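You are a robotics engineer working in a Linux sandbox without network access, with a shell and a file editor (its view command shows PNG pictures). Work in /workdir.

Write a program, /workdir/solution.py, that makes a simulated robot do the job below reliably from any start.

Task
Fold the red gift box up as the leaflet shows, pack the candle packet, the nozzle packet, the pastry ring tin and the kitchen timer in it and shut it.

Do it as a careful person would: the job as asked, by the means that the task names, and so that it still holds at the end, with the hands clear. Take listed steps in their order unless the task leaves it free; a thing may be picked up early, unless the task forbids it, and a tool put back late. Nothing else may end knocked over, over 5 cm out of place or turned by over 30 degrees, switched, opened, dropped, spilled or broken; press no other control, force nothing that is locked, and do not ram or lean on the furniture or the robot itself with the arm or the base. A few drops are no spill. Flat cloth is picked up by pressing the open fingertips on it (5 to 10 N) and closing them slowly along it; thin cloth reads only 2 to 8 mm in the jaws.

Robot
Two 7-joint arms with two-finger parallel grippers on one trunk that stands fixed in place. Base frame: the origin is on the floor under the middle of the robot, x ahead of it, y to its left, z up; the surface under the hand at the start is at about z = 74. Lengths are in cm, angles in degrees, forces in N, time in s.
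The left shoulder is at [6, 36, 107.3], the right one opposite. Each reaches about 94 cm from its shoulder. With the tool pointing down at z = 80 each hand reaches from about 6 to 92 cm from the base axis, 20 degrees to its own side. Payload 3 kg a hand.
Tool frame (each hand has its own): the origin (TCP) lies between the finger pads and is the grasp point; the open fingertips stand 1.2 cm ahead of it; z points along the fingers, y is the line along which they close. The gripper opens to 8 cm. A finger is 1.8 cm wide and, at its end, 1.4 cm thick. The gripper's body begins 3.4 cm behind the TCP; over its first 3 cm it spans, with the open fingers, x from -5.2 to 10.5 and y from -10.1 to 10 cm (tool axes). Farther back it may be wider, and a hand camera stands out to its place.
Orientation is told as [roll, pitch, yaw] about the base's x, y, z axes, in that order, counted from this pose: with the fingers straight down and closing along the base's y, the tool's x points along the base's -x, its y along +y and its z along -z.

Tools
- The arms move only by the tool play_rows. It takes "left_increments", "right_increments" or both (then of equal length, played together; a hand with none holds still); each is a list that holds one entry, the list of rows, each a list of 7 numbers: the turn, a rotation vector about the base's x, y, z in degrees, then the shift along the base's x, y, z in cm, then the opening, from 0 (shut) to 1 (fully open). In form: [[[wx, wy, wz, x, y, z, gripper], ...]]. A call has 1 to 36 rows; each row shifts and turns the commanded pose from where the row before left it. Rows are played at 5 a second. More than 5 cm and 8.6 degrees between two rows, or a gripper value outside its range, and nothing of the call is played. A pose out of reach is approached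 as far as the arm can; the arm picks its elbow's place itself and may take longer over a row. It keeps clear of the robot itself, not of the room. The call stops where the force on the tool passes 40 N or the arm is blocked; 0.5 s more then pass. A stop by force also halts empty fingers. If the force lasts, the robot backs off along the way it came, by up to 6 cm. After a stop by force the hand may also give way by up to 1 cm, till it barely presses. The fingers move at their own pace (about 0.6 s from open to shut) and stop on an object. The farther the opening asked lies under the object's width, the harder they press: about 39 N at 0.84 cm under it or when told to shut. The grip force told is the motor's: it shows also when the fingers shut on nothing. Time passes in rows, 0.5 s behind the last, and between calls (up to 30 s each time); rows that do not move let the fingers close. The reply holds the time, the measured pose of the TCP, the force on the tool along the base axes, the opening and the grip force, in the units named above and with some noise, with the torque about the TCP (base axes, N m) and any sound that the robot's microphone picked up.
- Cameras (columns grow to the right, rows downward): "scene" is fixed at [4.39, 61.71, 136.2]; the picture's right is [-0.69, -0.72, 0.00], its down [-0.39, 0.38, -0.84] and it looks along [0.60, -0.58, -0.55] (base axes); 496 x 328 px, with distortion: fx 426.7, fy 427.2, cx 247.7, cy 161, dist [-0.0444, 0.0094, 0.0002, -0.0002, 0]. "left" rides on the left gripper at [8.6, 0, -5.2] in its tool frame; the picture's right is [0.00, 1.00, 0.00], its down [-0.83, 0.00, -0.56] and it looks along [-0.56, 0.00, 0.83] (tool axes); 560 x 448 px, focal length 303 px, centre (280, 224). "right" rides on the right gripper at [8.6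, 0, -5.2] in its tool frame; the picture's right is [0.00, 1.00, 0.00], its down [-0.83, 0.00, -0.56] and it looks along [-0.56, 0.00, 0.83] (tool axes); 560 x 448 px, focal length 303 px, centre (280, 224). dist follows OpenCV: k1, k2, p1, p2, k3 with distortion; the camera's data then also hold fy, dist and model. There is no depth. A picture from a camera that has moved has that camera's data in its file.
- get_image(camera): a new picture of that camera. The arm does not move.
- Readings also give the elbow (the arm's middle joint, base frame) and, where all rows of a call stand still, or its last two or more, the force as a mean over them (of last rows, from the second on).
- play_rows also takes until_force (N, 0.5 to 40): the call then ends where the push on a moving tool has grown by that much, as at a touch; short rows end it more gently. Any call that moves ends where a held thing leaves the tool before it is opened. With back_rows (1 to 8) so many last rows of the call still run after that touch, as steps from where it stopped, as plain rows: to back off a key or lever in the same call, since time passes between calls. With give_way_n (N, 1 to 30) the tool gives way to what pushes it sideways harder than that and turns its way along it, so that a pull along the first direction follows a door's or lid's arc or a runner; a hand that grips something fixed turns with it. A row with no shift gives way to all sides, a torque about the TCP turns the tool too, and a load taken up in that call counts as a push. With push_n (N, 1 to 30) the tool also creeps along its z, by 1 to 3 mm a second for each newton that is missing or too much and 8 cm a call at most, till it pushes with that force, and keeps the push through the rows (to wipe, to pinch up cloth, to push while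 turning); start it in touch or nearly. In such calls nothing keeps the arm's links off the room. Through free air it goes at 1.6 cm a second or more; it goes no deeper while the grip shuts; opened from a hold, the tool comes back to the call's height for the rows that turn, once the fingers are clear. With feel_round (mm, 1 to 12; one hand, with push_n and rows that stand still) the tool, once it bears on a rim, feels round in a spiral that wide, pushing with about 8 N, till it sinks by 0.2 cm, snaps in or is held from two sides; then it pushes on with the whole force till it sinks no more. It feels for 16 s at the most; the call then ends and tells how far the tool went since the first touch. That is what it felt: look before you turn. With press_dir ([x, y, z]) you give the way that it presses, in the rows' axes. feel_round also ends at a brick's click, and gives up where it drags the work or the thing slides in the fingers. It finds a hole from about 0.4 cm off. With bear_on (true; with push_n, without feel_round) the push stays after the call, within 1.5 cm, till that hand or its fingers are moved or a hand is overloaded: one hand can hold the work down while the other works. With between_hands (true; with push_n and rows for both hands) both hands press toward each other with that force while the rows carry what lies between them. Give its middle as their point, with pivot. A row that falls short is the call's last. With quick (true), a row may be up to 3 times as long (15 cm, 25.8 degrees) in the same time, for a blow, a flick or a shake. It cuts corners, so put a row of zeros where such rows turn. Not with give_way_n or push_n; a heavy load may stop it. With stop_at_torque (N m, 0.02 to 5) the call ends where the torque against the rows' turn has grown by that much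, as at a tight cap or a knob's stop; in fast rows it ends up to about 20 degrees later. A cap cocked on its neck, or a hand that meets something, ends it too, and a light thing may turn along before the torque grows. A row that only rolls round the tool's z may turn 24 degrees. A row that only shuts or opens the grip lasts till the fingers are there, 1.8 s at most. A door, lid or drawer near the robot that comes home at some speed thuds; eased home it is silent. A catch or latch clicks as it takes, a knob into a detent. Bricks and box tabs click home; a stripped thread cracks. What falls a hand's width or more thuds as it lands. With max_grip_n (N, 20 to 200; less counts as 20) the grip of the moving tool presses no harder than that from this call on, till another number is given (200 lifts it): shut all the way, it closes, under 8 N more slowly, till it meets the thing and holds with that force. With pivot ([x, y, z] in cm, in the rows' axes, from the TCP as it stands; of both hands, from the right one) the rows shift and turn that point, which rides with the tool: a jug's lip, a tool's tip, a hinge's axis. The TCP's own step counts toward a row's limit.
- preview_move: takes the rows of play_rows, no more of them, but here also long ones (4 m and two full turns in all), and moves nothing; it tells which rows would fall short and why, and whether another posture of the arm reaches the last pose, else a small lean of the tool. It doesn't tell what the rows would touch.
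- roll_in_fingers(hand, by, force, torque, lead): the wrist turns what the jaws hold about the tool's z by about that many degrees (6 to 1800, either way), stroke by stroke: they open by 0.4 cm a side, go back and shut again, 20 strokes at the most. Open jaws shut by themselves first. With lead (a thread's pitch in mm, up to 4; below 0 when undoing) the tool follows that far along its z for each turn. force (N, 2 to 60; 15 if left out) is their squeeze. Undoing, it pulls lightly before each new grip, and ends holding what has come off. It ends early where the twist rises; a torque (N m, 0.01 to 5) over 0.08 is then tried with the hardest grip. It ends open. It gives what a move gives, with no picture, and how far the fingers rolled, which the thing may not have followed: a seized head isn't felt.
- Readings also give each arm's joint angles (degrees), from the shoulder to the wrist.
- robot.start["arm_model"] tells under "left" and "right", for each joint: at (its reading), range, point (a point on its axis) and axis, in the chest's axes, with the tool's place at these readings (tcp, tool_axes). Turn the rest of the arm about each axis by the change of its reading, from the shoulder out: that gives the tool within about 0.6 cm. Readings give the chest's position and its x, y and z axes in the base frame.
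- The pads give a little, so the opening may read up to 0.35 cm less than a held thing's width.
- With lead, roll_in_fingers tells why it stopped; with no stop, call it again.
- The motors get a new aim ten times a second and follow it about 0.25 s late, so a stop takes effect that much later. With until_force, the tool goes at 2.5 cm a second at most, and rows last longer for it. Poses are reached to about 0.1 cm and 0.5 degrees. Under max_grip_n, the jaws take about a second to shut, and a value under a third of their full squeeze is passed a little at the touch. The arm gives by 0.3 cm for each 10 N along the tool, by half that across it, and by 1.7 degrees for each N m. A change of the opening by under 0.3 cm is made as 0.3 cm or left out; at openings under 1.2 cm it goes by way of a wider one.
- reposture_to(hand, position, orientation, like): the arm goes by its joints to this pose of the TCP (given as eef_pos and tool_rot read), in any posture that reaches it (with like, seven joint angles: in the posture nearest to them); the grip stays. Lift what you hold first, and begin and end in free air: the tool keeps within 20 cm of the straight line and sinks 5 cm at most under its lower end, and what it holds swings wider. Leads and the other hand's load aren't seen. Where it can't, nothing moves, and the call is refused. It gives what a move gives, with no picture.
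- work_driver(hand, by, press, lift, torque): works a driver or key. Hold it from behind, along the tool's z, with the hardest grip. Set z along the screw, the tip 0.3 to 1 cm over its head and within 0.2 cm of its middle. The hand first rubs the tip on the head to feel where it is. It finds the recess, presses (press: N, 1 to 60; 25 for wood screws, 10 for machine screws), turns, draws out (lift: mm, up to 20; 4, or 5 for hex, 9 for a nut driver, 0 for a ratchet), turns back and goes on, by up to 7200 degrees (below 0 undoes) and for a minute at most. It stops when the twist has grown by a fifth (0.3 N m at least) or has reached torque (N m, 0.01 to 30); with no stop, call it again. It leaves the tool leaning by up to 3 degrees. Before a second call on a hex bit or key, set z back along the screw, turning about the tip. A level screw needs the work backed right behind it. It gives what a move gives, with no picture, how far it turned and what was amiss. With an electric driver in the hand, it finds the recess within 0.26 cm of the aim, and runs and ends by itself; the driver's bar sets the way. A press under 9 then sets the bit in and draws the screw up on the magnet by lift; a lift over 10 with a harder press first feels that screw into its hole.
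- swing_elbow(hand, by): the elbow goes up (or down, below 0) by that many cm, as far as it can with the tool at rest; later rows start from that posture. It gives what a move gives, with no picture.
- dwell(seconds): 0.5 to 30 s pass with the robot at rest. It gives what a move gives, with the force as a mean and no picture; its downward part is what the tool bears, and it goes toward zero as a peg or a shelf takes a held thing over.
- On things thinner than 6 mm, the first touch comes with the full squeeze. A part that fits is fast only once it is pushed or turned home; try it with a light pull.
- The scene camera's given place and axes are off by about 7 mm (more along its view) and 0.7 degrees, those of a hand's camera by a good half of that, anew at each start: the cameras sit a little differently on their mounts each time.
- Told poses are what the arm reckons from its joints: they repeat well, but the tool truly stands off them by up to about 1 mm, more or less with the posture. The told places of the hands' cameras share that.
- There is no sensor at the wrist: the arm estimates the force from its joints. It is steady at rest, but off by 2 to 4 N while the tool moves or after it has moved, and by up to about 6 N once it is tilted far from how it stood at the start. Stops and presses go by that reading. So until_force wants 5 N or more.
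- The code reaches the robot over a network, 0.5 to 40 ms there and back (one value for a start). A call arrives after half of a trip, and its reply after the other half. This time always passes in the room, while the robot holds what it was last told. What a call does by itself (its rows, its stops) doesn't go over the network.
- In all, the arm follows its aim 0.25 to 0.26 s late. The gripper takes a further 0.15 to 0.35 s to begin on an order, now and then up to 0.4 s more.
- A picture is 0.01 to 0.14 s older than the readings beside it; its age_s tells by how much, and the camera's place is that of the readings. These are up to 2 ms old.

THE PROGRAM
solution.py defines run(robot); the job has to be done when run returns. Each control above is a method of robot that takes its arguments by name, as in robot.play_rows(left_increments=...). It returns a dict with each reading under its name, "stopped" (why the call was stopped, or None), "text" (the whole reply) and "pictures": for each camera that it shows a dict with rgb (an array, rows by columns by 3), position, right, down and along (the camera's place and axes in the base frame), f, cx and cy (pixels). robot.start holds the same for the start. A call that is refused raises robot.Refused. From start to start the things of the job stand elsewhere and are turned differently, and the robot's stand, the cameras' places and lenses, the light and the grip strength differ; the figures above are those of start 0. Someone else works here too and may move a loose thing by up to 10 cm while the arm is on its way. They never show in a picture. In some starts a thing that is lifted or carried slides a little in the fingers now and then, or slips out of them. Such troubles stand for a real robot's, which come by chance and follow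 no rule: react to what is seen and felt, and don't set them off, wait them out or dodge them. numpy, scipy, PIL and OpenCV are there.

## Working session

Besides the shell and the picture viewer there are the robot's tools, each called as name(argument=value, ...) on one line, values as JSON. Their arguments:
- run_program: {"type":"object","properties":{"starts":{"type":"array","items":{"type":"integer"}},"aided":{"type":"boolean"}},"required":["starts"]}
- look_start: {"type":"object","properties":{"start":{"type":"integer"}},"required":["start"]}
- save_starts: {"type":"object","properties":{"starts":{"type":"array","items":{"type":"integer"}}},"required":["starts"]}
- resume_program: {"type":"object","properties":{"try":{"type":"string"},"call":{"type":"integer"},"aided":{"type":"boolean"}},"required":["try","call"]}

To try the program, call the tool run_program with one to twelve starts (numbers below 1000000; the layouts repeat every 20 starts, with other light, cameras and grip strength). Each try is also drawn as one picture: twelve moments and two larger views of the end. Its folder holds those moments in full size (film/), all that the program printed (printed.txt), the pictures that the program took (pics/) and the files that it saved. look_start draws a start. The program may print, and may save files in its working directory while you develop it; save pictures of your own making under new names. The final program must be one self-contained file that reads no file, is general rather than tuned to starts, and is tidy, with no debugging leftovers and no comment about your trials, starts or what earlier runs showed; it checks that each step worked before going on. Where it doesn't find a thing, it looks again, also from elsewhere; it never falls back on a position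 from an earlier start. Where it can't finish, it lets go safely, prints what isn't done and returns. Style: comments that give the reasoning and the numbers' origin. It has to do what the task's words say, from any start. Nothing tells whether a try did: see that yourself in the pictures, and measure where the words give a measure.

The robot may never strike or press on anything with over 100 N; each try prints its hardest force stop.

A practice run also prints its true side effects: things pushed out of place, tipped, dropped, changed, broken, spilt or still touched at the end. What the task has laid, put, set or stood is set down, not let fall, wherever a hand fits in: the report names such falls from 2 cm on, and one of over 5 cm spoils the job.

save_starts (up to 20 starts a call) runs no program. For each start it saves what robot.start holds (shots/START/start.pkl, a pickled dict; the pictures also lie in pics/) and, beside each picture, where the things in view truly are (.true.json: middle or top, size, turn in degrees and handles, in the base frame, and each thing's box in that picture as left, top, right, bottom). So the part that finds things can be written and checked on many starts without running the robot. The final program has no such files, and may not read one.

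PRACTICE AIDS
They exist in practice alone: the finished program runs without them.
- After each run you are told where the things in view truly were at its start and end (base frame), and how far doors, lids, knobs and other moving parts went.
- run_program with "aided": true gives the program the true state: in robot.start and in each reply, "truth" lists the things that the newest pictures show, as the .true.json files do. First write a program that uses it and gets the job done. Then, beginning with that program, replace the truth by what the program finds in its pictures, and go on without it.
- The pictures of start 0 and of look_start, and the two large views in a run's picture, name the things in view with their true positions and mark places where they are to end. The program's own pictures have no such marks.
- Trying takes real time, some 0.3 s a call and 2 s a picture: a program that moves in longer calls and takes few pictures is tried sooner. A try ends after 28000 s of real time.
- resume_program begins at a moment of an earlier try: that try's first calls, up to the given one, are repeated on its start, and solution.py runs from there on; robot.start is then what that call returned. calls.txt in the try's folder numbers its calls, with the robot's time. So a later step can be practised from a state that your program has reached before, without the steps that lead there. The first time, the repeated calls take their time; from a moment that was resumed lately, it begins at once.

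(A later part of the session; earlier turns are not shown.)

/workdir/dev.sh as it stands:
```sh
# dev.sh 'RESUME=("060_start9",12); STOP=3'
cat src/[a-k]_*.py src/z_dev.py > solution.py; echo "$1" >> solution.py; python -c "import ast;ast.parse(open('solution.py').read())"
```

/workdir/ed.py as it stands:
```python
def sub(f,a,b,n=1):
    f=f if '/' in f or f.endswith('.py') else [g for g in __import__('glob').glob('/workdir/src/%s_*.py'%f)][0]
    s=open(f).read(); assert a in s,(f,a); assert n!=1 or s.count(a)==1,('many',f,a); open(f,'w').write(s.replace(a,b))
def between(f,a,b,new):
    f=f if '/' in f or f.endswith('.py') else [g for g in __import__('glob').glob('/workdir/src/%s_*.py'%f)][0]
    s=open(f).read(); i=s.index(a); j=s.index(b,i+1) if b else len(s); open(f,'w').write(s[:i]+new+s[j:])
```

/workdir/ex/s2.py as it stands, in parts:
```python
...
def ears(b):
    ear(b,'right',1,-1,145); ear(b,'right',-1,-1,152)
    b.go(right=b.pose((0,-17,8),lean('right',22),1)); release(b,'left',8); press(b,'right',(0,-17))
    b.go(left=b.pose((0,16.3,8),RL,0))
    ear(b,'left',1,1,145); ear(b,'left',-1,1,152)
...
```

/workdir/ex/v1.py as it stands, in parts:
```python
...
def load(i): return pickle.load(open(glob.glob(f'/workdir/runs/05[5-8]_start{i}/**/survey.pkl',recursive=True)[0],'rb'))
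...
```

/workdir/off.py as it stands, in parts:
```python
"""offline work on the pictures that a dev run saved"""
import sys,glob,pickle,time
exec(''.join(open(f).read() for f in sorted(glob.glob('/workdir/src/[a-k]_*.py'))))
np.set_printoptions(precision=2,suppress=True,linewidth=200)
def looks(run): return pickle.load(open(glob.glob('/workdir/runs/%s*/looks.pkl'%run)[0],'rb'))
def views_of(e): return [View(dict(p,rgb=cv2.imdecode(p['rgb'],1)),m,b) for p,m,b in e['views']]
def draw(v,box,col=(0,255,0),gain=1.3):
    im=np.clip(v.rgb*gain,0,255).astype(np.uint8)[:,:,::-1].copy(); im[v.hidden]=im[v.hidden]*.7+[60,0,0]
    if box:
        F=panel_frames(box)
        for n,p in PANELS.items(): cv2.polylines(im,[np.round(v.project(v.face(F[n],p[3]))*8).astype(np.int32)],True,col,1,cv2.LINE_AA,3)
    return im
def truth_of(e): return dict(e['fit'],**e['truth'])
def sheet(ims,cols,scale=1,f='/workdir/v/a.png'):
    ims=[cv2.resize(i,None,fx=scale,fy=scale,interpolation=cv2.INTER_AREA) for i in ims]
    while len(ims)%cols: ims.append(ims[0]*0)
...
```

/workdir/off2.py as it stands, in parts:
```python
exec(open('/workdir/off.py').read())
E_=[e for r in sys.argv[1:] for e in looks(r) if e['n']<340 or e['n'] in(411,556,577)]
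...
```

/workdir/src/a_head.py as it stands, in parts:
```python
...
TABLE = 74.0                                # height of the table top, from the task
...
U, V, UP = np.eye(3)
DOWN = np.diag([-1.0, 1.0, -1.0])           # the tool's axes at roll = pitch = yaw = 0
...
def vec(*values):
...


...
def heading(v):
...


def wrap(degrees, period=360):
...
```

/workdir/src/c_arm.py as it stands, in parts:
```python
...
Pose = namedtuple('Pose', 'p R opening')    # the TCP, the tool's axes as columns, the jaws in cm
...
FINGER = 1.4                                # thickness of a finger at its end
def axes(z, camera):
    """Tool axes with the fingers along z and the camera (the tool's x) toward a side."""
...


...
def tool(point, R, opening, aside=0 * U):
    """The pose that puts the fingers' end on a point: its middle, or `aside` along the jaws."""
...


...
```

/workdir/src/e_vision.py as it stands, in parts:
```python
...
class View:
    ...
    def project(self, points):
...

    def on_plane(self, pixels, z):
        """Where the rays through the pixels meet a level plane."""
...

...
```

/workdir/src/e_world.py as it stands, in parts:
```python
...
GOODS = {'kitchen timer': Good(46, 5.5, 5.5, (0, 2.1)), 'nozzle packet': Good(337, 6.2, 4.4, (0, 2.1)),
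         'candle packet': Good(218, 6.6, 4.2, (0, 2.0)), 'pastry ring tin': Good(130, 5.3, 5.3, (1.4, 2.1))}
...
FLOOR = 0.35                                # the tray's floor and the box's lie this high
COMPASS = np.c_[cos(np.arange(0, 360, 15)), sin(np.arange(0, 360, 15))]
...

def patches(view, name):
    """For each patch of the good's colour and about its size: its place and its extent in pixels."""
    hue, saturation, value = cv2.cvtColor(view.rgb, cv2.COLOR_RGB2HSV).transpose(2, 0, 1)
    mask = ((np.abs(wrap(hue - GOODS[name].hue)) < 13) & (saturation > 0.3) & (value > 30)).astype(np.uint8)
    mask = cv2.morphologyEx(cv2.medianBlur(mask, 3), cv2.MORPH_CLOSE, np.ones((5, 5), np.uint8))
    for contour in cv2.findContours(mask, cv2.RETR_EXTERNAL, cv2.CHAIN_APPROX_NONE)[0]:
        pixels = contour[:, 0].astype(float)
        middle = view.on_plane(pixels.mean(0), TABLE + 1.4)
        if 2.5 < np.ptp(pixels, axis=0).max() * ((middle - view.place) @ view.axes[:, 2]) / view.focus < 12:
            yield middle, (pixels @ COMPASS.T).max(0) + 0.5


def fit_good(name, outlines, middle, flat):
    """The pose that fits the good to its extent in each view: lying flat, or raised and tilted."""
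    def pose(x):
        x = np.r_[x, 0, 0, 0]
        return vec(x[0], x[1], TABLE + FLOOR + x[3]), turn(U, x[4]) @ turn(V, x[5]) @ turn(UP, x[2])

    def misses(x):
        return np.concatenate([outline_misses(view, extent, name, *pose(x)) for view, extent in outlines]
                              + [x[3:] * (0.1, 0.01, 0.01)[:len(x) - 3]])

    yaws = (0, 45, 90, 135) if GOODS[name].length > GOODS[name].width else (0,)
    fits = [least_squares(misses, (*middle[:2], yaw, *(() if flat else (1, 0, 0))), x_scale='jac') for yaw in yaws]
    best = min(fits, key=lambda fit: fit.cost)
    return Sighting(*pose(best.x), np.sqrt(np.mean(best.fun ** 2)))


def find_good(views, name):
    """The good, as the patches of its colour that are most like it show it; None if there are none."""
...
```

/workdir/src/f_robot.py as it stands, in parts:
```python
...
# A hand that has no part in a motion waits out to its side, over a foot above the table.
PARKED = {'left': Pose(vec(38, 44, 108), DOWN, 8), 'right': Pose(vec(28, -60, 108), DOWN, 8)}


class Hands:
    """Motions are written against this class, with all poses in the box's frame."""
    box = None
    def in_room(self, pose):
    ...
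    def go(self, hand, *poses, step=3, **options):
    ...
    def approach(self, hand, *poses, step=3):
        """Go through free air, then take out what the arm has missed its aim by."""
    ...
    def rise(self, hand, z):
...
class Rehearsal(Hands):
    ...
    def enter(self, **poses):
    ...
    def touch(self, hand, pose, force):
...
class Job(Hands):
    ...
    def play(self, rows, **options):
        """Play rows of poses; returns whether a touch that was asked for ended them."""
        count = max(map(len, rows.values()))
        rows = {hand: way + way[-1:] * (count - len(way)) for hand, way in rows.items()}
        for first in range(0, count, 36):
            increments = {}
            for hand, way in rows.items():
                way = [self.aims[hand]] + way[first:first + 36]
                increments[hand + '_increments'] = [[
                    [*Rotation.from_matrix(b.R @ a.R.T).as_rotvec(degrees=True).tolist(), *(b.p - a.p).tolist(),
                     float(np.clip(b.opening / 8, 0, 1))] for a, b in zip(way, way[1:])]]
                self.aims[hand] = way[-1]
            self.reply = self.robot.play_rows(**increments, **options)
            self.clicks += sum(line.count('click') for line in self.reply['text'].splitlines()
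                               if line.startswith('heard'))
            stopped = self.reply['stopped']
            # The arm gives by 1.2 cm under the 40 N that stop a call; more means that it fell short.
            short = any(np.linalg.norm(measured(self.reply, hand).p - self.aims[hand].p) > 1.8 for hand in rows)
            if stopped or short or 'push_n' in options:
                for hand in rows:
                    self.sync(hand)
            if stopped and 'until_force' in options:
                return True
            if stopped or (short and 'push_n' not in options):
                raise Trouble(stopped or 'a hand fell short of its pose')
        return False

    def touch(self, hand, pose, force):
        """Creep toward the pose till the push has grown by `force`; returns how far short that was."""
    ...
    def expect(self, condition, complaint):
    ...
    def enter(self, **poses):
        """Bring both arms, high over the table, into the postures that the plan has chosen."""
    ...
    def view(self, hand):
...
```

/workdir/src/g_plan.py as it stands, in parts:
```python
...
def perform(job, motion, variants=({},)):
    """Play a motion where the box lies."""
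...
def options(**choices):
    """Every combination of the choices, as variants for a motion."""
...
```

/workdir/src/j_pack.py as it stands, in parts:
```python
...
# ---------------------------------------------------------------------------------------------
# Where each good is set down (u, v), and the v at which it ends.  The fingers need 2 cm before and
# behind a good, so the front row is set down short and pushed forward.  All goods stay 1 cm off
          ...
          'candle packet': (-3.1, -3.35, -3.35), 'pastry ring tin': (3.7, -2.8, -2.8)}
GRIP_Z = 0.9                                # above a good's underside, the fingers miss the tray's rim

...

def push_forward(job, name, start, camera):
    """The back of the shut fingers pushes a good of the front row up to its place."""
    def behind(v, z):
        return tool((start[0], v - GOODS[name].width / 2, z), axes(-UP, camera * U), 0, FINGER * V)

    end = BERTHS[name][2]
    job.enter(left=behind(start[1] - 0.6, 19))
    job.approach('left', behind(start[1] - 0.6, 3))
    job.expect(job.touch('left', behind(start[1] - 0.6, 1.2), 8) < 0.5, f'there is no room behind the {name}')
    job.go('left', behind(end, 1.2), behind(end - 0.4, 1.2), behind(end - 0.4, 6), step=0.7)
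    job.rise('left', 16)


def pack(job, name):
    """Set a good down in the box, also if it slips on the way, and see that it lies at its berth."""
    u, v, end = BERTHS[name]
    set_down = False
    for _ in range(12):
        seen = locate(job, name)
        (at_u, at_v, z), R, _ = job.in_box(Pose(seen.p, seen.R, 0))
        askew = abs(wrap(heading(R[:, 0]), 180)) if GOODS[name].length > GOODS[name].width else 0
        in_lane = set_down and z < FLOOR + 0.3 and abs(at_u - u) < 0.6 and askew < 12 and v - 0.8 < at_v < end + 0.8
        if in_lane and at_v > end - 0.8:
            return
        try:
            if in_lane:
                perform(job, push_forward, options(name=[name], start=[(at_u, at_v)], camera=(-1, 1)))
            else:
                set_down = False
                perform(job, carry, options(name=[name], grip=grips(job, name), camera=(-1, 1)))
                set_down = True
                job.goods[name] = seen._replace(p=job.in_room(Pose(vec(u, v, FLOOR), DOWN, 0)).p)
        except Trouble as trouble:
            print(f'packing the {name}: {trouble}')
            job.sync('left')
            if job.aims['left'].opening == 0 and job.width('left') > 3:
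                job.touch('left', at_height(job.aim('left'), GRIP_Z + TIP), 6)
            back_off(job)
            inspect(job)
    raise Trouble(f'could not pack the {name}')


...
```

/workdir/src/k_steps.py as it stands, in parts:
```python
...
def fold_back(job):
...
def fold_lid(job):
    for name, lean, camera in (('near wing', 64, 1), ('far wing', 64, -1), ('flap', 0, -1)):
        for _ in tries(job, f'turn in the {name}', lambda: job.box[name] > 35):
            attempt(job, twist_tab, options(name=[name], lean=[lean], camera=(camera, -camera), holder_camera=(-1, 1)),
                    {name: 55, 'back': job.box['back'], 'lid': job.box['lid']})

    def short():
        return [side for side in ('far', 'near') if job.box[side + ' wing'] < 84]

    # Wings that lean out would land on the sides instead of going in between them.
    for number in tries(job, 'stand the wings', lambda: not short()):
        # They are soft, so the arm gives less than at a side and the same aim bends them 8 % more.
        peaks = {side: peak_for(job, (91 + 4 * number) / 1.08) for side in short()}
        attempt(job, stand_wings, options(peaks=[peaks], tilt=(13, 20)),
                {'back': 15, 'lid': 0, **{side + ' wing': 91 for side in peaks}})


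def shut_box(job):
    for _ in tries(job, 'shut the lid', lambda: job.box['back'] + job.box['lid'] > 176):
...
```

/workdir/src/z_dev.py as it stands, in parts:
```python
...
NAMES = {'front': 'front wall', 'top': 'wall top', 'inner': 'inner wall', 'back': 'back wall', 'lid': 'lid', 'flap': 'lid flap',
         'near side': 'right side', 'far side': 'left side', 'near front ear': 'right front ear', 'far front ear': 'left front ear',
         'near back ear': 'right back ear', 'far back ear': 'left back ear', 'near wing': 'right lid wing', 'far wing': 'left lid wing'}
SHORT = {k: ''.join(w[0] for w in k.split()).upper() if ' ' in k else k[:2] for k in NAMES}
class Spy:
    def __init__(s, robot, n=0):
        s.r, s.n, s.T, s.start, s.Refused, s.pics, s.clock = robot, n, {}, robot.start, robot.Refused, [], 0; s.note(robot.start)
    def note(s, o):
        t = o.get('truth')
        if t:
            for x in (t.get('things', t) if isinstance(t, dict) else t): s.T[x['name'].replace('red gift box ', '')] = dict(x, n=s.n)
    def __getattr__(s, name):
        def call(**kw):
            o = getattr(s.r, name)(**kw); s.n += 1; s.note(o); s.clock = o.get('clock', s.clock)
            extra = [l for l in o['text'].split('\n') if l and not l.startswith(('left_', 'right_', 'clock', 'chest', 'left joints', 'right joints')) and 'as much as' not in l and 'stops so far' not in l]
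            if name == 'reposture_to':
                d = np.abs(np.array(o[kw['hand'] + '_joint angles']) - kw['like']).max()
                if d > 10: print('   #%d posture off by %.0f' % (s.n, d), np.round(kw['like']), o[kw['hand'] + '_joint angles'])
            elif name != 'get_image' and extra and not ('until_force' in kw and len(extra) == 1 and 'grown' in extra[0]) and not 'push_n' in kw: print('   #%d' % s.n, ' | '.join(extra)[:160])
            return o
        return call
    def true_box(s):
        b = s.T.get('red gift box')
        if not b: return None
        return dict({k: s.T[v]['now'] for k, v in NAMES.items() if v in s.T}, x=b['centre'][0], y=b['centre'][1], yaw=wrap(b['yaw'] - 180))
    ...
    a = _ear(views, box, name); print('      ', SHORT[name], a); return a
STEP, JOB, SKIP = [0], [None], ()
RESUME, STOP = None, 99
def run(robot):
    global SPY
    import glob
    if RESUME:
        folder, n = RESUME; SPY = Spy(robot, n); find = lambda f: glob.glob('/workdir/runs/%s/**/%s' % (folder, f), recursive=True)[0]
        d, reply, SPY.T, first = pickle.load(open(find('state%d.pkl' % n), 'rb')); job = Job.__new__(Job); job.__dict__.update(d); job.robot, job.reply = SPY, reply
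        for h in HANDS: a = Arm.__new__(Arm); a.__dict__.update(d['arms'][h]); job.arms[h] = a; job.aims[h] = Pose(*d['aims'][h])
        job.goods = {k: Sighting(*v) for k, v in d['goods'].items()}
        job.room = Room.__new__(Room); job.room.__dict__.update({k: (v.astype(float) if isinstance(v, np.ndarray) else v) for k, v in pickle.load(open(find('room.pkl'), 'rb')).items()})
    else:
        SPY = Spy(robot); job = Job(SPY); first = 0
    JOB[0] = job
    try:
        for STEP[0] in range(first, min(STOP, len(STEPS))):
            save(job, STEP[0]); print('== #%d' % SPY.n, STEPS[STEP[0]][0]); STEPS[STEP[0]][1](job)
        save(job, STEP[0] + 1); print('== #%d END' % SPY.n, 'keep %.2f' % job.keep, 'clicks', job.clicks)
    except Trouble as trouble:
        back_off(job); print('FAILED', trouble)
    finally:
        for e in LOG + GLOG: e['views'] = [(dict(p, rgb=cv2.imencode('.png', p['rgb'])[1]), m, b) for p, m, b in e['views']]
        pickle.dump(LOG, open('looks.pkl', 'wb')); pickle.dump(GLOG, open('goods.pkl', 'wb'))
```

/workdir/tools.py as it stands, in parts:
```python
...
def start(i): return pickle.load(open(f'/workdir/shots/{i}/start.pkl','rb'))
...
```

View /workdir/v/a.png

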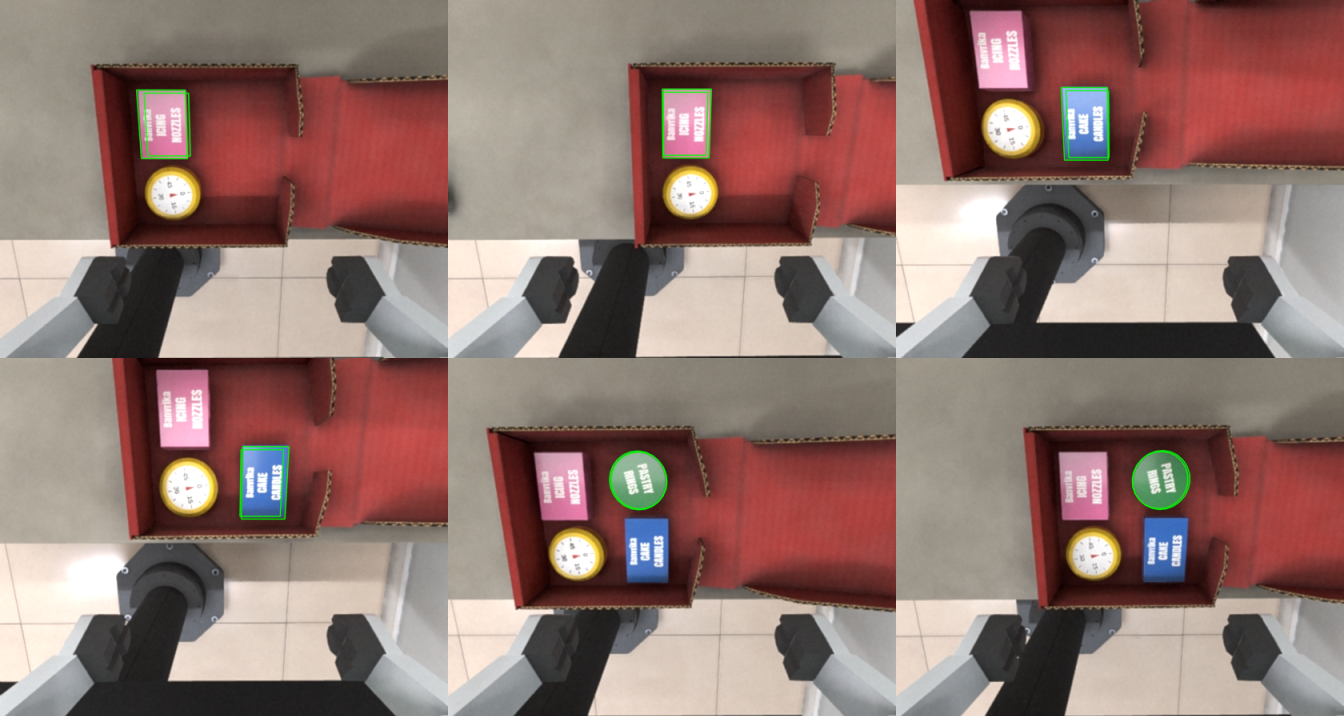

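```bash
cd /workdir && cat > /tmp/g.py <<'E'
import sys; sys.path.insert(0,'/workdir')
exec(open('/workdir/off.py').read())
G=pickle.load(open('/workdir/runs/063_start9/goods.pkl','rb'))
ims=[]
for e in G:
    if e['n'] in (538,606,575) and len(e['views'])>1:
        for v in views_of(e):
            T=e['truth']; p=vec(*T['centre']); c=v.project(p).astype(int); name=e['name']
            hue, saturation, value = cv2.cvtColor(v.rgb, cv2.COLOR_RGB2HSV).transpose(2, 0, 1)
            mask = ((np.abs(wrap(hue - GOODS[name].hue)) < 13) & (saturation > 0.3) & (value > 30)).astype(np.uint8)
            cut=lambda a:a[c[1]-60:c[1]+60,c[0]-60:c[0]+60]
            g=lambda a:np.dstack([np.clip(cut(a),0,255)]*3).astype(np.uint8)
            ims.append(np.vstack([np.clip(cut(v.rgb),0,255).astype(np.uint8)[:,:,::-1],g(mask*255),g(saturation*400),g(128+4*wrap(hue - GOODS[name].hue))]))
sheet(ims,6,1.6)
E
python /tmp/g.py
```

```text
(no output)
```

View /workdir/v/a.png

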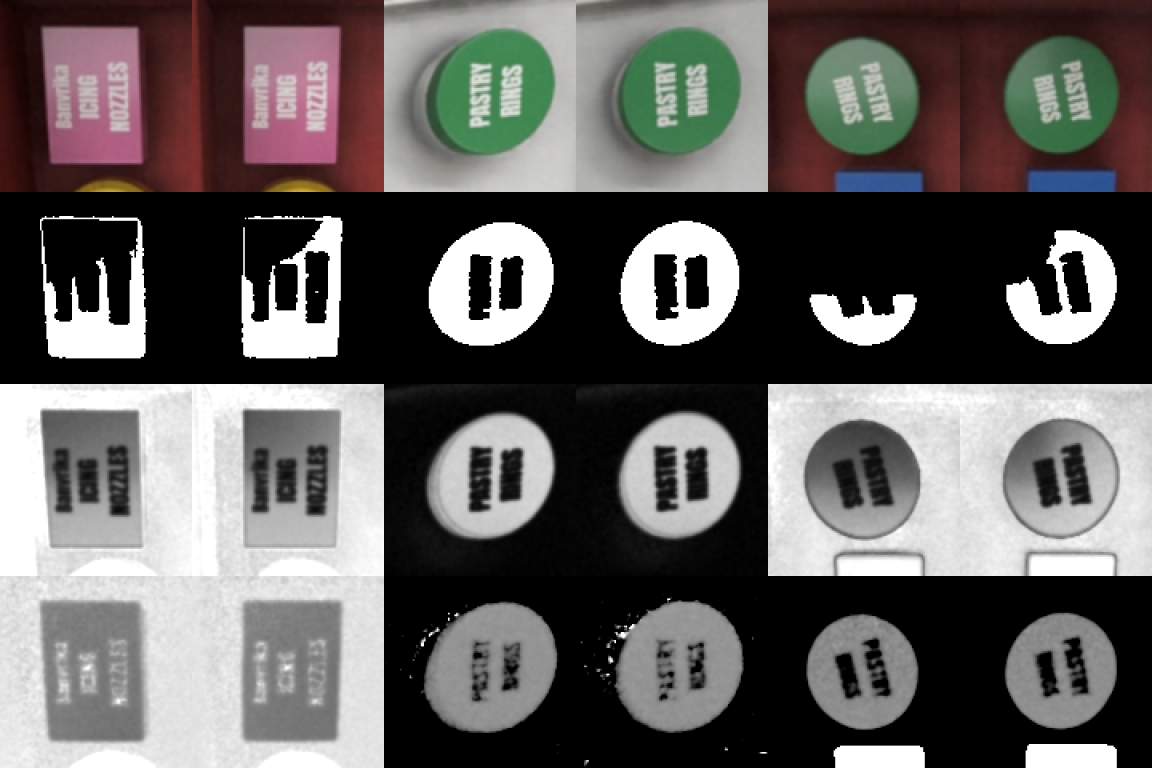

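```bash
cd /workdir && python - <<'E'
from ed import *
between('/workdir/src/e_world.py','def patches(','def fit_good(','''def patches(view, name):
    """For each patch of the good's colour and about its size: its place and its extent in pixels."""
    hue, saturation, value = cv2.cvtColor(view.rgb, cv2.COLOR_RGB2HSV).transpose(2, 0, 1)
    # The higher saturation parts a good from a tinted table; the lower one takes in a lamp's glare.
    for least in (0.3, 0.12):
        mask = ((np.abs(wrap(hue - GOODS[name].hue)) < 13) & (saturation > least) & (value > 30)).astype(np.uint8)
        mask = cv2.morphologyEx(cv2.medianBlur(mask, 3), cv2.MORPH_CLOSE, np.ones((5, 5), np.uint8))
        for contour in cv2.findContours(mask, cv2.RETR_EXTERNAL, cv2.CHAIN_APPROX_NONE)[0]:
            pixels = contour[:, 0].astype(float)
            middle = view.on_plane(pixels.mean(0), TABLE + 1.4)
            scale = ((middle - view.place) @ view.axes[:, 2]) / view.focus
            if 2.5 < np.ptp(pixels, axis=0).max() * scale < 12 and cv2.contourArea(contour) * scale ** 2 > 8:
                yield middle, (pixels @ COMPASS.T).max(0) + 0.5


''')
between('j','# Where each good is set down','GRIP_Z =','''# Where each good is set down (u, v), and the v at which it ends.  The fingers need 2 to 3 cm before
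# and behind a good, so the back row is set down short and pushed up to the ears.  All goods stay
# over 1 cm off the sides and the front, where the lid's wings and flap go in.
BERTHS = {'candle packet': (-2.95, -1.5, -5.15), 'pastry ring tin': (3.6, -1.2, -4.6),
          'kitchen timer': (-3.4, 1.6, 1.6), 'nozzle packet': (3.05, 2.15, 2.15)}
''')
between('j','def push_forward(','def pack(','''def push_back(job, name, start, camera):
    """The back of the shut fingers pushes a good of the back row up to its place."""
    def before(v, z):
        return tool((start[0], v + GOODS[name].width / 2, z), axes(-UP, camera * U), 0, -FINGER * V)

    end = BERTHS[name][2]
    job.enter(left=before(start[1] + 0.6, 19))
    job.approach('left', before(start[1] + 0.6, 3))
    job.expect(job.touch('left', before(start[1] + 0.6, 1.2), 8) < 0.5, f'there is no room before the {name}')
    job.go('left', before(end, 1.2), before(end + 0.4, 1.2), before(end + 0.4, 6), step=0.7)
    job.rise('left', 16)


''')
sub('j',"""askew < 12 and v - 0.8 < at_v < end + 0.8
        if in_lane and at_v > end - 0.8:
            return""","""askew < 12 and end - 0.8 < at_v < v + 0.8
        if in_lane and at_v < end + (0.4 if end < v else 0.8):
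            return""")
sub('j',"""                perform(job, push_forward, options(name=[name], start=[(at_u, at_v)], camera=(-1, 1)))
""","""                perform(job, push_back, options(name=[name], start=[(at_u, at_v)], camera=(-1, 1)))
                job.goods[name] = seen._replace(p=job.in_room(Pose(vec(u, end, FLOOR), DOWN, 0)).p)
""")
sub('k',"""                {'back': 15, 'lid': 0, **{side + ' wing': 91 for side in peaks}})
""","""                {'back': 15, 'lid': 0, **{side + ' wing': 91 for side in peaks}})
    # That has pressed the back wall down again, to where it would jam under the ears' corners.
    fold_back(job)
""")
sub('f',"for first in range(0, count, 36):","for first in range(0, count, ROWS):")
sub('f',"way[first:first + 36]","way[first:first + ROWS]")
sub('f',"""DOWN, 8)}


class Hands:""","""DOWN, 8)}
ROWS = 36                                   # the most that one call plays


class Hands:""")
sub('z',"""            if name == 'reposture_to':""","""            if TRACE[0] and name in ('play_rows', 'dwell'):
                g = lambda k: '%s=%.0f' % (SHORT[k], s.T[NAMES[k]]['now']) if s.T[NAMES[k]]['n'] == s.n else ''
                b = s.true_box(); print('    #%d' % s.n, *[g(k) for k in TRACE[0]], vec(b['x'], b['y'], b['yaw']).round(1), 'L', vec(*o['left_ft_force']).round(0), 'R', vec(*o['right_ft_force']).round(0))
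            if name == 'reposture_to':""")
sub('z',"class Spy:","TRACE = [()]\nclass Spy:")
sub('z',"""STEP, JOB, SKIP""","""def traced(motion, keys, rows=8):
    def run_it(job, **variant):
        global ROWS
        real = isinstance(job, Job)
        if real: TRACE[0], ROWS = keys, rows
        try: return motion(job, **variant)
        finally:
            if real: TRACE[0], ROWS = (), 36
    run_it.__name__ = motion.__name__
    return run_it
_tries = tries
def tries(job, goal, reached, count=5):
    return _tries(job, goal, reached, min(count, COUNT))
COUNT = 5
STEP, JOB, SKIP""")
E
cat > /tmp/g.py <<'E'
import sys; sys.path.insert(0,'/workdir')
exec(open('/workdir/off.py').read())
for run in sys.argv[1:]:
  G=pickle.load(open(glob.glob('/workdir/runs/%s*/goods.pkl'%run)[0],'rb'))
  for e in G:
    t=time.time(); s=find_good(views_of(e),e['name']); T=e['truth']
    if s is None or T is None: print(e['n'],e['name'],len(e['views']),None if s is None else s.p); continue
    print(e['n'],e['name'],len(e['views']),'miss %.2f'%s.miss,s.p+s.R[:,2]*1.05-T['centre'],'%.0f'%(wrap(heading(s.R[:,0])-T['yaw'],180)*('packet' in e['name'])),'%.1fs'%(time.time()-t))
E
cp /tmp/g.py off3.py; python off3.py 063
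```

```text
499 nozzle packet 2 miss 0.05 [ 0.03 -0.04 -0.  ] -0 0.9s
504 nozzle packet 1 miss 0.04 [ 0.05 -0.07 -0.  ] 0 0.1s
520 nozzle packet 2 miss 0.04 [0.03 0.1  0.1 ] 0 0.5s
538 nozzle packet 2 miss 0.05 [-0.02 -0.01  0.1 ] -1 0.5s
546 candle packet 2 miss 0.05 [ 0.07 -0.01 -0.  ] 0 0.4s
551 candle packet 1 miss 0.05 [ 0.04 -0.08 -0.  ] -0 0.1s
567 candle packet 2 miss 0.17 [ 0.07 -0.04  0.1 ] 0 0.6s
575 pastry ring tin 2 miss 0.04 [-0.01 -0.08 -0.  ] -0 0.2s
579 kitchen timer 1 None
579 nozzle packet 1 miss 0.88 [ 0.38 -0.96  0.1 ] -10 0.1s
579 candle packet 1 None
579 pastry ring tin 1 miss 0.07 [-0.02 -0.1  -0.  ] 0 0.0s
579 pastry ring tin 1 miss 0.07 [-0.02 -0.1  -0.  ] 0 0.0s
585 pastry ring tin 2 miss 0.05 [-0.   -0.06 -0.  ] 0 0.5s
589 pastry ring tin 1 miss 0.02 [-0.03 -0.   -0.  ] -0 0.0s
606 pastry ring tin 2 miss 0.07 [ 0.   -0.01  0.1 ] -0 0.1s
610 kitchen timer 1 miss 0.06 [-0.01  0.1  -0.  ] -0 0.0s
610 nozzle packet 1 miss 0.08 [0.01 0.1  0.1 ] 1 0.1s
610 candle packet 1 miss 0.17 [-0.04  0.12  0.1 ] 0 0.1s
610 pastry ring tin 1 miss 0.06 [-0.04  0.09  0.1 ] -0 0.0s
610 pastry ring tin 1 miss 0.06 [-0.04  0.09  0.1 ] -0 0.0s
615 kitchen timer 1 miss 0.09 [ 0.08  0.01 -0.  ] -0 0.3s
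615 nozzle packet 1 miss 0.10 [0.12 0.02 0.1 ] 1 0.0s
615 candle packet 1 miss 0.17 [0.06 0.1  0.1 ] 0 0.0s
615 pastry ring tin 1 miss 0.08 [0.05 0.05 0.1 ] 0 0.0s
615 pastry ring tin 1 miss 0.08 [0.05 0.05 0.1 ] 0 0.0s
621 pastry ring tin 2 miss 0.05 [0.01 0.   0.1 ] -0 0.2s
```

```bash
cd /workdir && python - <<'E'
from ed import *
sub('z',"""    try:
        for STEP[0]""","""    try:
        PRE(job)
        for STEP[0]""")
sub('z',"COUNT = 5","COUNT = 5\nPRE = lambda job: None")
E
sh dev.sh 'RESUME=("062_start9",445); COUNT=1; PRE=lambda job: fold_back(job)
shut_lid=traced(shut_lid,("back","lid","flap","near back ear","far back ear","near wing"))'
```

```text
(no output)
```

resume_program(try="062_start9", call=445, aided=true)

```text
start 9: the program ran to its end; ended at 1109 s after 303 calls; force stops 0; side effects: none; picture: runs/064_start9/film.png
truly, at the start (base frame, cm): red gift box middle [51.3, -20.3, 74.1], turned 175.0 degrees; candle packet middle [52.9, 28.6, 75.4], turned -85.0 degrees; red gift box inside top [51.3, -20.5, 74.3], turned 175.0 degrees; nozzle packet middle [46.8, 14.3, 75.4], turned -80.0 degrees; pastry ring tin middle [45.2, 27.7, 75.4], turned -173.0 degrees; kitchen timer middle [54.5, 15.2, 75.4], turned -173.0 degrees; white goods tray middle [50.0, 21.2, 74.6], turned -173.0 degrees; red gift box right side middle [41.2, -19.4, 74.1], turned to -0.0 degrees (shut 90.0, open 0.0); red gift box back wall middle [50.4, -30.9, 74.1], turned to -0.0 degrees (shut 90.0, open 0.0); red gift box left side middle [61.4, -21.2, 74.1], turned to -0.0 degrees (shut 90.0, open 0.0); red gift box front wall middle [52.2, -9.7, 74.1], turned to -0.0 degrees (shut 90.0, open 0.0); red gift box right back ear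 middle [40.3, -30.0, 74.1], turned to 0.0 degrees (shut 90.0, open 0.0); red gift box wall top middle [52.5, -6.9, 74.1], turned to -0.0 degrees (shut 90.0, open 0.0); red gift box right front ear middle [42.2, -8.7, 74.1], turned to -0.0 degrees (shut 90.0, open 0.0); red gift box left back ear middle [60.5, -31.7, 74.1], turned to 0.0 degrees (shut 90.0, open 0.0); red gift box left front ear middle [62.3, -10.5, 74.1], turned to -0.0 degrees (shut 90.0, open 0.0)
truly, at the end (base frame, cm): red gift box middle [49.1, -22.4, 74.1], turned 180.0 degrees; candle packet middle [51.5, 14.3, 75.4], turned -56.0 degrees; red gift box inside top [49.1, -22.6, 74.3], turned 180.0 degrees; nozzle packet middle [45.2, 13.1, 75.4], turned -74.0 degrees; pastry ring tin middle [45.2, 27.7, 75.4], turned -173.0 degrees; red gift box right lid wing middle [42.2, -39.7, 83.4], turned to 98.3 degrees (shut 90.0, open 0.0); red gift box lid flap middle [49.1, -46.7, 88.3], turned to 52.0 degrees (shut 90.0, open 0.0); red gift box lid middle [49.1, -40.6, 81.7], turned to 1.3 degrees (shut 90.0, open 0.0); red gift box wall top middle [49.1, -14.6, 79.1], turned to 83.9 degrees (shut 90.0, open 0.0); red gift box left lid wing middle [56.0, -39.8, 83.4], turned to 98.6 degrees (shut 90.0, open 0.0); red gift box front wall middle [49.1, -14.3, 76.6], turned to 89.4 degrees (shut 90.0, open 0.0); red gift box right back ear middle [44.2, -30.5, 76.6], turned to 85.3 degrees (shut 90.0, open 0.0); red gift box inner wall middle [49.1, -15.0, 76.7], turned to 95.2 degrees (shut 90.0, open 0.0); red gift box back wall middle [49.1, -32.6, 75.6], turned to 36.2 degrees (shut 90.0, open 0.0); red gift box right side middle [41.5, -22.4, 76.6], turned to 89.7 degrees (shut 90.0, open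 0.0); red gift box left back ear middle [54.1, -30.5, 76.6], turned to 84.3 degrees (shut 90.0, open 0.0)
truly, parts that move: red gift box right side turns from 90 (shut) to 0 (open) degrees: -0 at the start, -0 to 145.8 on the way, 89.7 at the end; red gift box back wall turns from 90 (shut) to 0 (open) degrees: -0 at the start, -0.1 to 90.2 on the way, 36.2 at the end; red gift box left side turns from 90 (shut) to 0 (open) degrees: -0 at the start, -0 to 147.7 on the way, 89 at the end; red gift box front wall turns from 90 (shut) to 0 (open) degrees: -0 at the start, -0 to 91.5 on the way, 89.4 at the end; red gift box right back ear turns from 90 (shut) to 0 (open) degrees: 0 at the start, -21.6 to 146.1 on the way, 85.3 at the end; red gift box wall top turns from 90 (shut) to 0 (open) degrees: -0 at the start, -0.1 to 98.3 on the way, 83.9 at the end; red gift box right front ear turns from 90 (shut) to 0 (open) degrees: -0 at the start, -7.3 to 137.2 on the way, 89.6 at the end; red gift box left back ear turns from 90 (shut) to 0 (open) degrees: 0 at the start, -27.1 to 138.5 on the way, 84.3 at the end
0/36 at [ 1.88 35.77  0.35]
packing the candle packet: the fingers do not get round the candle packet
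  #616 inspect q0.94 err [ 0.08 -0.08 -0.14] 
  #624 locate candle miss 0.13 err [-0.01 -0.   -0.23] yaw 0 tilt 17/32 at [ 1.49 36.3   1.17]
#624 t973 carry  score 4.0 [ 49.2 -22.5  -0.1] name=candle packet camera=-1
  #629 confirm candle miss 0.34 err [ 0.22 -0.65 -1.  ] yaw 3 tilt 0/32 at [ 1.95 35.84  0.35]
packing the candle packet: the fingers do not get round the candle packet
  #639 inspect q0.95 err [ 0.07 -0.09 -0.2 ] 
  #647 locate candle miss 0.11 err [-0.05 -0.   -0.8 ] yaw 1 tilt 0/25 at [ 1.85 36.6   0.35]
#647 t998 carry  score 4.0 [ 49.2 -22.5  -0.2] name=candle packet camera=-1
  #651 confirm candle miss 0.32 err [ 0.32 -0.34 -0.8 ] yaw -1 tilt 0/25 at [ 2.22 36.26  0.35]
packing the candle packet: the fingers do not get round the candle packet
  #661 inspect q0.96 err [ 0.08 -0.06 -0.13] 
  #669 locate candle miss 0.05 err [ 0.06 -0.03 -0.  ] yaw 1 tilt 0/0 at [ 2.3  36.74  0.35]
#669 t1023 carry  score 4.0 [ 49.2 -22.5  -0.1] name=candle packet camera=-1
  #673 confirm candle miss 0.04 err [ 0.08 -0.01 -0.  ] yaw -0 tilt 0/0 at [ 2.32 36.76  0.35]
packing the candle packet: the fingers do not get round the candle packet
  #683 inspect q0.96 err [ 0.07 -0.09 -0.17] 
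  #691 locate candle miss 0.05 err [ 0.08 -0.02 -0.  ] yaw 1 tilt 0/0 at [ 2.3  36.78  0.35]
#691 t1047 carry  score 4.0 [ 49.2 -22.5  -0.2] name=candle packet camera=-1
  #695 confirm candle miss 0.04 err [ 0.08  0.   -0.  ] yaw -0 tilt 0/0 at [ 2.3  36.8   0.35]
packing the candle packet: the fingers do not get round the candle packet
  #705 inspect q0.96 err [ 0.06 -0.08 -0.14] 
  #713 locate candle miss 0.06 err [ 0.08 -0.04 -0.  ] yaw 0 tilt 0/0 at [ 2.33 36.75  0.35]
#713 t1070 carry  score 4.0 [ 49.2 -22.5  -0.1] name=candle packet camera=-1
  #717 confirm candle miss 0.04 err [ 0.08 -0.05 -0.  ] yaw -0 tilt 0/0 at [ 2.33 36.74  0.35]
packing the candle packet: the fingers do not get round the candle packet
  #727 inspect q0.95 err [ 0.07 -0.06 -0.15] 
  #734 locate candle miss 0.05 err [ 0.06  0.01 -0.  ] yaw 0 tilt 0/0 at [ 2.29 36.77  0.35]
#734 t1093 carry  score 4.0 [ 49.2 -22.5  -0.2] name=candle packet camera=-1
  #738 confirm candle miss 0.04 err [ 0.09 -0.04 -0.  ] yaw -0 tilt 0/0 at [ 2.33 36.72  0.35]
packing the candle packet: the fingers do not get round the candle packet
  #748 inspect q0.95 err [ 0.07 -0.09 -0.18] 
FAILED could not pack the candle packet
```

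```bash
cd /workdir; cut -c1-170 runs/064_start9/printed.txt
```

```text
#445 t0 roll_tray  score 4.0 [ 49.1 -22.3  -0.2] lean=20 camera=-1 hand=right
  #468 inspect q0.96 err [ 0.06 -0.06 -0.18] ba=35.6/36.2 li=3.0/1.3
== #468 pack the goods
  #476 locate candle miss 0.04 err [ 0.05 -0.01 -0.  ] yaw 0 tilt 0/0 at [ 3.63 51.07  0.35]
#476 t813 carry  score 4.0 [ 49.2 -22.5  -0.2] name=candle packet camera=-1
   #478 posture off by 16 [-27.  -1.  36. 141.   1.  40. -76.] [-11.0, -0.8, 20.0, 141.1, 0.6, 39.6, -76.3]
  #481 confirm candle miss 0.05 err [ 0.1  -0.04 -0.  ] yaw -0 tilt 0/0 at [ 3.67 51.03  0.35]
   #486 stopped in row 9 (left hand): the held thing left the tool; the commanded pose is now the measured one
packing the candle packet: stopped in row 9 (left hand): the held thing left the tool; the commanded pose is now the measured one
  #494 inspect q0.95 err [ 0.06 -0.05 -0.21] 
  #502 locate candle miss 0.66 err [ 0.18 -0.31 -1.1 ] yaw 5 tilt 0/39 at [ 1.59 35.95  0.35]
  #512 locate candle miss 0.15 err [ 0.08  0.04 -1.1 ] yaw 1 tilt 0/39 at [ 1.49 36.3   0.35]
#512 t854 carry  score 4.0 [ 49.2 -22.5  -0.2] name=candle packet camera=-1
  #516 confirm candle miss 0.42 err [ 0.53 -0.45 -1.1 ] yaw 3 tilt 0/39 at [ 1.94 35.81  0.35]
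packing the candle packet: the fingers do not get round the candle packet
  #526 inspect q0.95 err [ 0.04 -0.06 -0.17] 
  #534 locate candle miss 0.15 err [ 0.09  0.03 -1.1 ] yaw 0 tilt 0/39 at [ 1.54 36.3   0.35]
#534 t878 carry  score 4.0 [ 49.1 -22.5  -0.2] name=candle packet camera=-1
  #538 confirm candle miss 0.44 err [ 0.56 -0.46 -1.1 ] yaw 3 tilt 0/39 at [ 2.02 35.8   0.35]
packing the candle packet: the fingers do not get round the candle packet
  #548 inspect q0.95 err [ 0.06 -0.1  -0.13] 
  #556 locate candle miss 0.15 err [ 0.1   0.04 -1.1 ] yaw 0 tilt 0/38 at [ 1.55 36.35  0.35]
#556 t902 carry  score 4.0 [ 49.2 -22.5  -0.1] name=candle packet camera=-1
  #560 confirm candle miss 0.42 err [ 0.52 -0.39 -1.1 ] yaw 3 tilt 0/38 at [ 1.98 35.92  0.35]
packing the candle packet: the fingers do not get round the candle packet
  #570 inspect q0.95 err [ 0.07 -0.06 -0.14] 
  #578 locate candle miss 0.13 err [ 0.1   0.04 -0.4 ] yaw 0 tilt 14/37 at [ 1.34 36.15  1.08]
#578 t926 carry  score 4.0 [ 49.2 -22.5  -0.1] name=candle packet camera=-1
  #583 confirm candle miss 0.37 err [ 0.35 -0.62 -1.1 ] yaw 2 tilt 0/37 at [ 1.79 35.65  0.35]
packing the candle packet: the fingers do not get round the candle packet
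  #593 inspect q0.95 err [ 0.05 -0.07 -0.14] 
  #601 locate candle miss 0.13 err [ 0.01 -0.03 -0.3 ] yaw 0 tilt 14/36 at [ 1.36 36.24  1.08]
#601 t950 carry  score 4.0 [ 49.1 -22.5  -0.1] name=candle packet camera=-1
  #606 confirm candle miss 0.35 err [ 0.32 -0.61 -1.  ] yaw 2 tilt 0/36 at [ 1.88 35.77  0.35]
packing the candle packet: the fingers do not get round the candle packet
  #616 inspect q0.94 err [ 0.08 -0.08 -0.14] 
  #624 locate candle miss 0.13 err [-0.01 -0.   -0.23] yaw 0 tilt 17/32 at [ 1.49 36.3   1.17]
#624 t973 carry  score 4.0 [ 49.2 -22.5  -0.1] name=candle packet camera=-1
  #629 confirm candle miss 0.34 err [ 0.22 -0.65 -1.  ] yaw 3 tilt 0/32 at [ 1.95 35.84  0.35]
packing the candle packet: the fingers do not get round the candle packet
  #639 inspect q0.95 err [ 0.07 -0.09 -0.2 ] 
  #647 locate candle miss 0.11 err [-0.05 -0.   -0.8 ] yaw 1 tilt 0/25 at [ 1.85 36.6   0.35]
#647 t998 carry  score 4.0 [ 49.2 -22.5  -0.2] name=candle packet camera=-1
  #651 confirm candle miss 0.32 err [ 0.32 -0.34 -0.8 ] yaw -1 tilt 0/25 at [ 2.22 36.26  0.35]
packing the candle packet: the fingers do not get round the candle packet
  #661 inspect q0.96 err [ 0.08 -0.06 -0.13] 
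  #669 locate candle miss 0.05 err [ 0.06 -0.03 -0.  ] yaw 1 tilt 0/0 at [ 2.3  36.74  0.35]
#669 t1023 carry  score 4.0 [ 49.2 -22.5  -0.1] name=candle packet camera=-1
  #673 confirm candle miss 0.04 err [ 0.08 -0.01 -0.  ] yaw -0 tilt 0/0 at [ 2.32 36.76  0.35]
packing the candle packet: the fingers do not get round the candle packet
  #683 inspect q0.96 err [ 0.07 -0.09 -0.17] 
  #691 locate candle miss 0.05 err [ 0.08 -0.02 -0.  ] yaw 1 tilt 0/0 at [ 2.3  36.78  0.35]
#691 t1047 carry  score 4.0 [ 49.2 -22.5  -0.2] name=candle packet camera=-1
  #695 confirm candle miss 0.04 err [ 0.08  0.   -0.  ] yaw -0 tilt 0/0 at [ 2.3  36.8   0.35]
packing the candle packet: the fingers do not get round the candle packet
  #705 inspect q0.96 err [ 0.06 -0.08 -0.14] 
  #713 locate candle miss 0.06 err [ 0.08 -0.04 -0.  ] yaw 0 tilt 0/0 at [ 2.33 36.75  0.35]
#713 t1070 carry  score 4.0 [ 49.2 -22.5  -0.1] name=candle packet camera=-1
  #717 confirm candle miss 0.04 err [ 0.08 -0.05 -0.  ] yaw -0 tilt 0/0 at [ 2.33 36.74  0.35]
packing the candle packet: the fingers do not get round the candle packet
  #727 inspect q0.95 err [ 0.07 -0.06 -0.15] 
  #734 locate candle miss 0.05 err [ 0.06  0.01 -0.  ] yaw 0 tilt 0/0 at [ 2.29 36.77  0.35]
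#734 t1093 carry  score 4.0 [ 49.2 -22.5  -0.2] name=candle packet camera=-1
  #738 confirm candle miss 0.04 err [ 0.09 -0.04 -0.  ] yaw -0 tilt 0/0 at [ 2.33 36.72  0.35]
packing the candle packet: the fingers do not get round the candle packet
  #748 inspect q0.95 err [ 0.07 -0.09 -0.18] 
FAILED could not pack the candle packet
```

```bash
cd /workdir; cat > /tmp/g.py <<'E'
import sys; sys.path.insert(0,'/workdir')
exec(open('/workdir/off.py').read())
G=pickle.load(open('/workdir/runs/064_start9/goods.pkl','rb'))
ims=[]
for e in G:
    if e['n'] in (476,512,669) and len(e['views'])>1:
        print(e['truth'])
        for v in views_of(e):
            im=np.clip(v.rgb*1.1,0,255).astype(np.uint8)[:,:,::-1].copy()
            ims.append(im)
sheet(ims,3,0.8)
E
python /tmp/g.py
```

```text
{'name': 'candle packet', 'centre': [52.9, 28.6, 75.4], 'size': [6.6, 4.2, 2.0], 'yaw': -85.0, 'tilt': 0, 'foot_top_z': [74.4, 76.4], 'n': 476}
{'name': 'candle packet', 'centre': [50.7, 13.8, 76.5], 'size': [6.6, 4.2, 2.0], 'yaw': -54.0, 'tilt': 39, 'foot_top_z': [74.4, 78.6], 'n': 512}
{'name': 'candle packet', 'centre': [51.5, 14.3, 75.4], 'size': [6.6, 4.2, 2.0], 'yaw': -56.0, 'tilt': 0, 'foot_top_z': [74.4, 76.4], 'n': 669}
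```

View /workdir/v/a.png

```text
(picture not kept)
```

```bash
cd /workdir && sh dev.sh 'RESUME=("062_start9",445); COUNT=1; PRE=lambda job: fold_back(job); SKIP=tuple(GOODS)
shut_lid=traced(shut_lid,("back","lid","flap","near back ear","far back ear","near wing"))'
```

```text
(no output)
```

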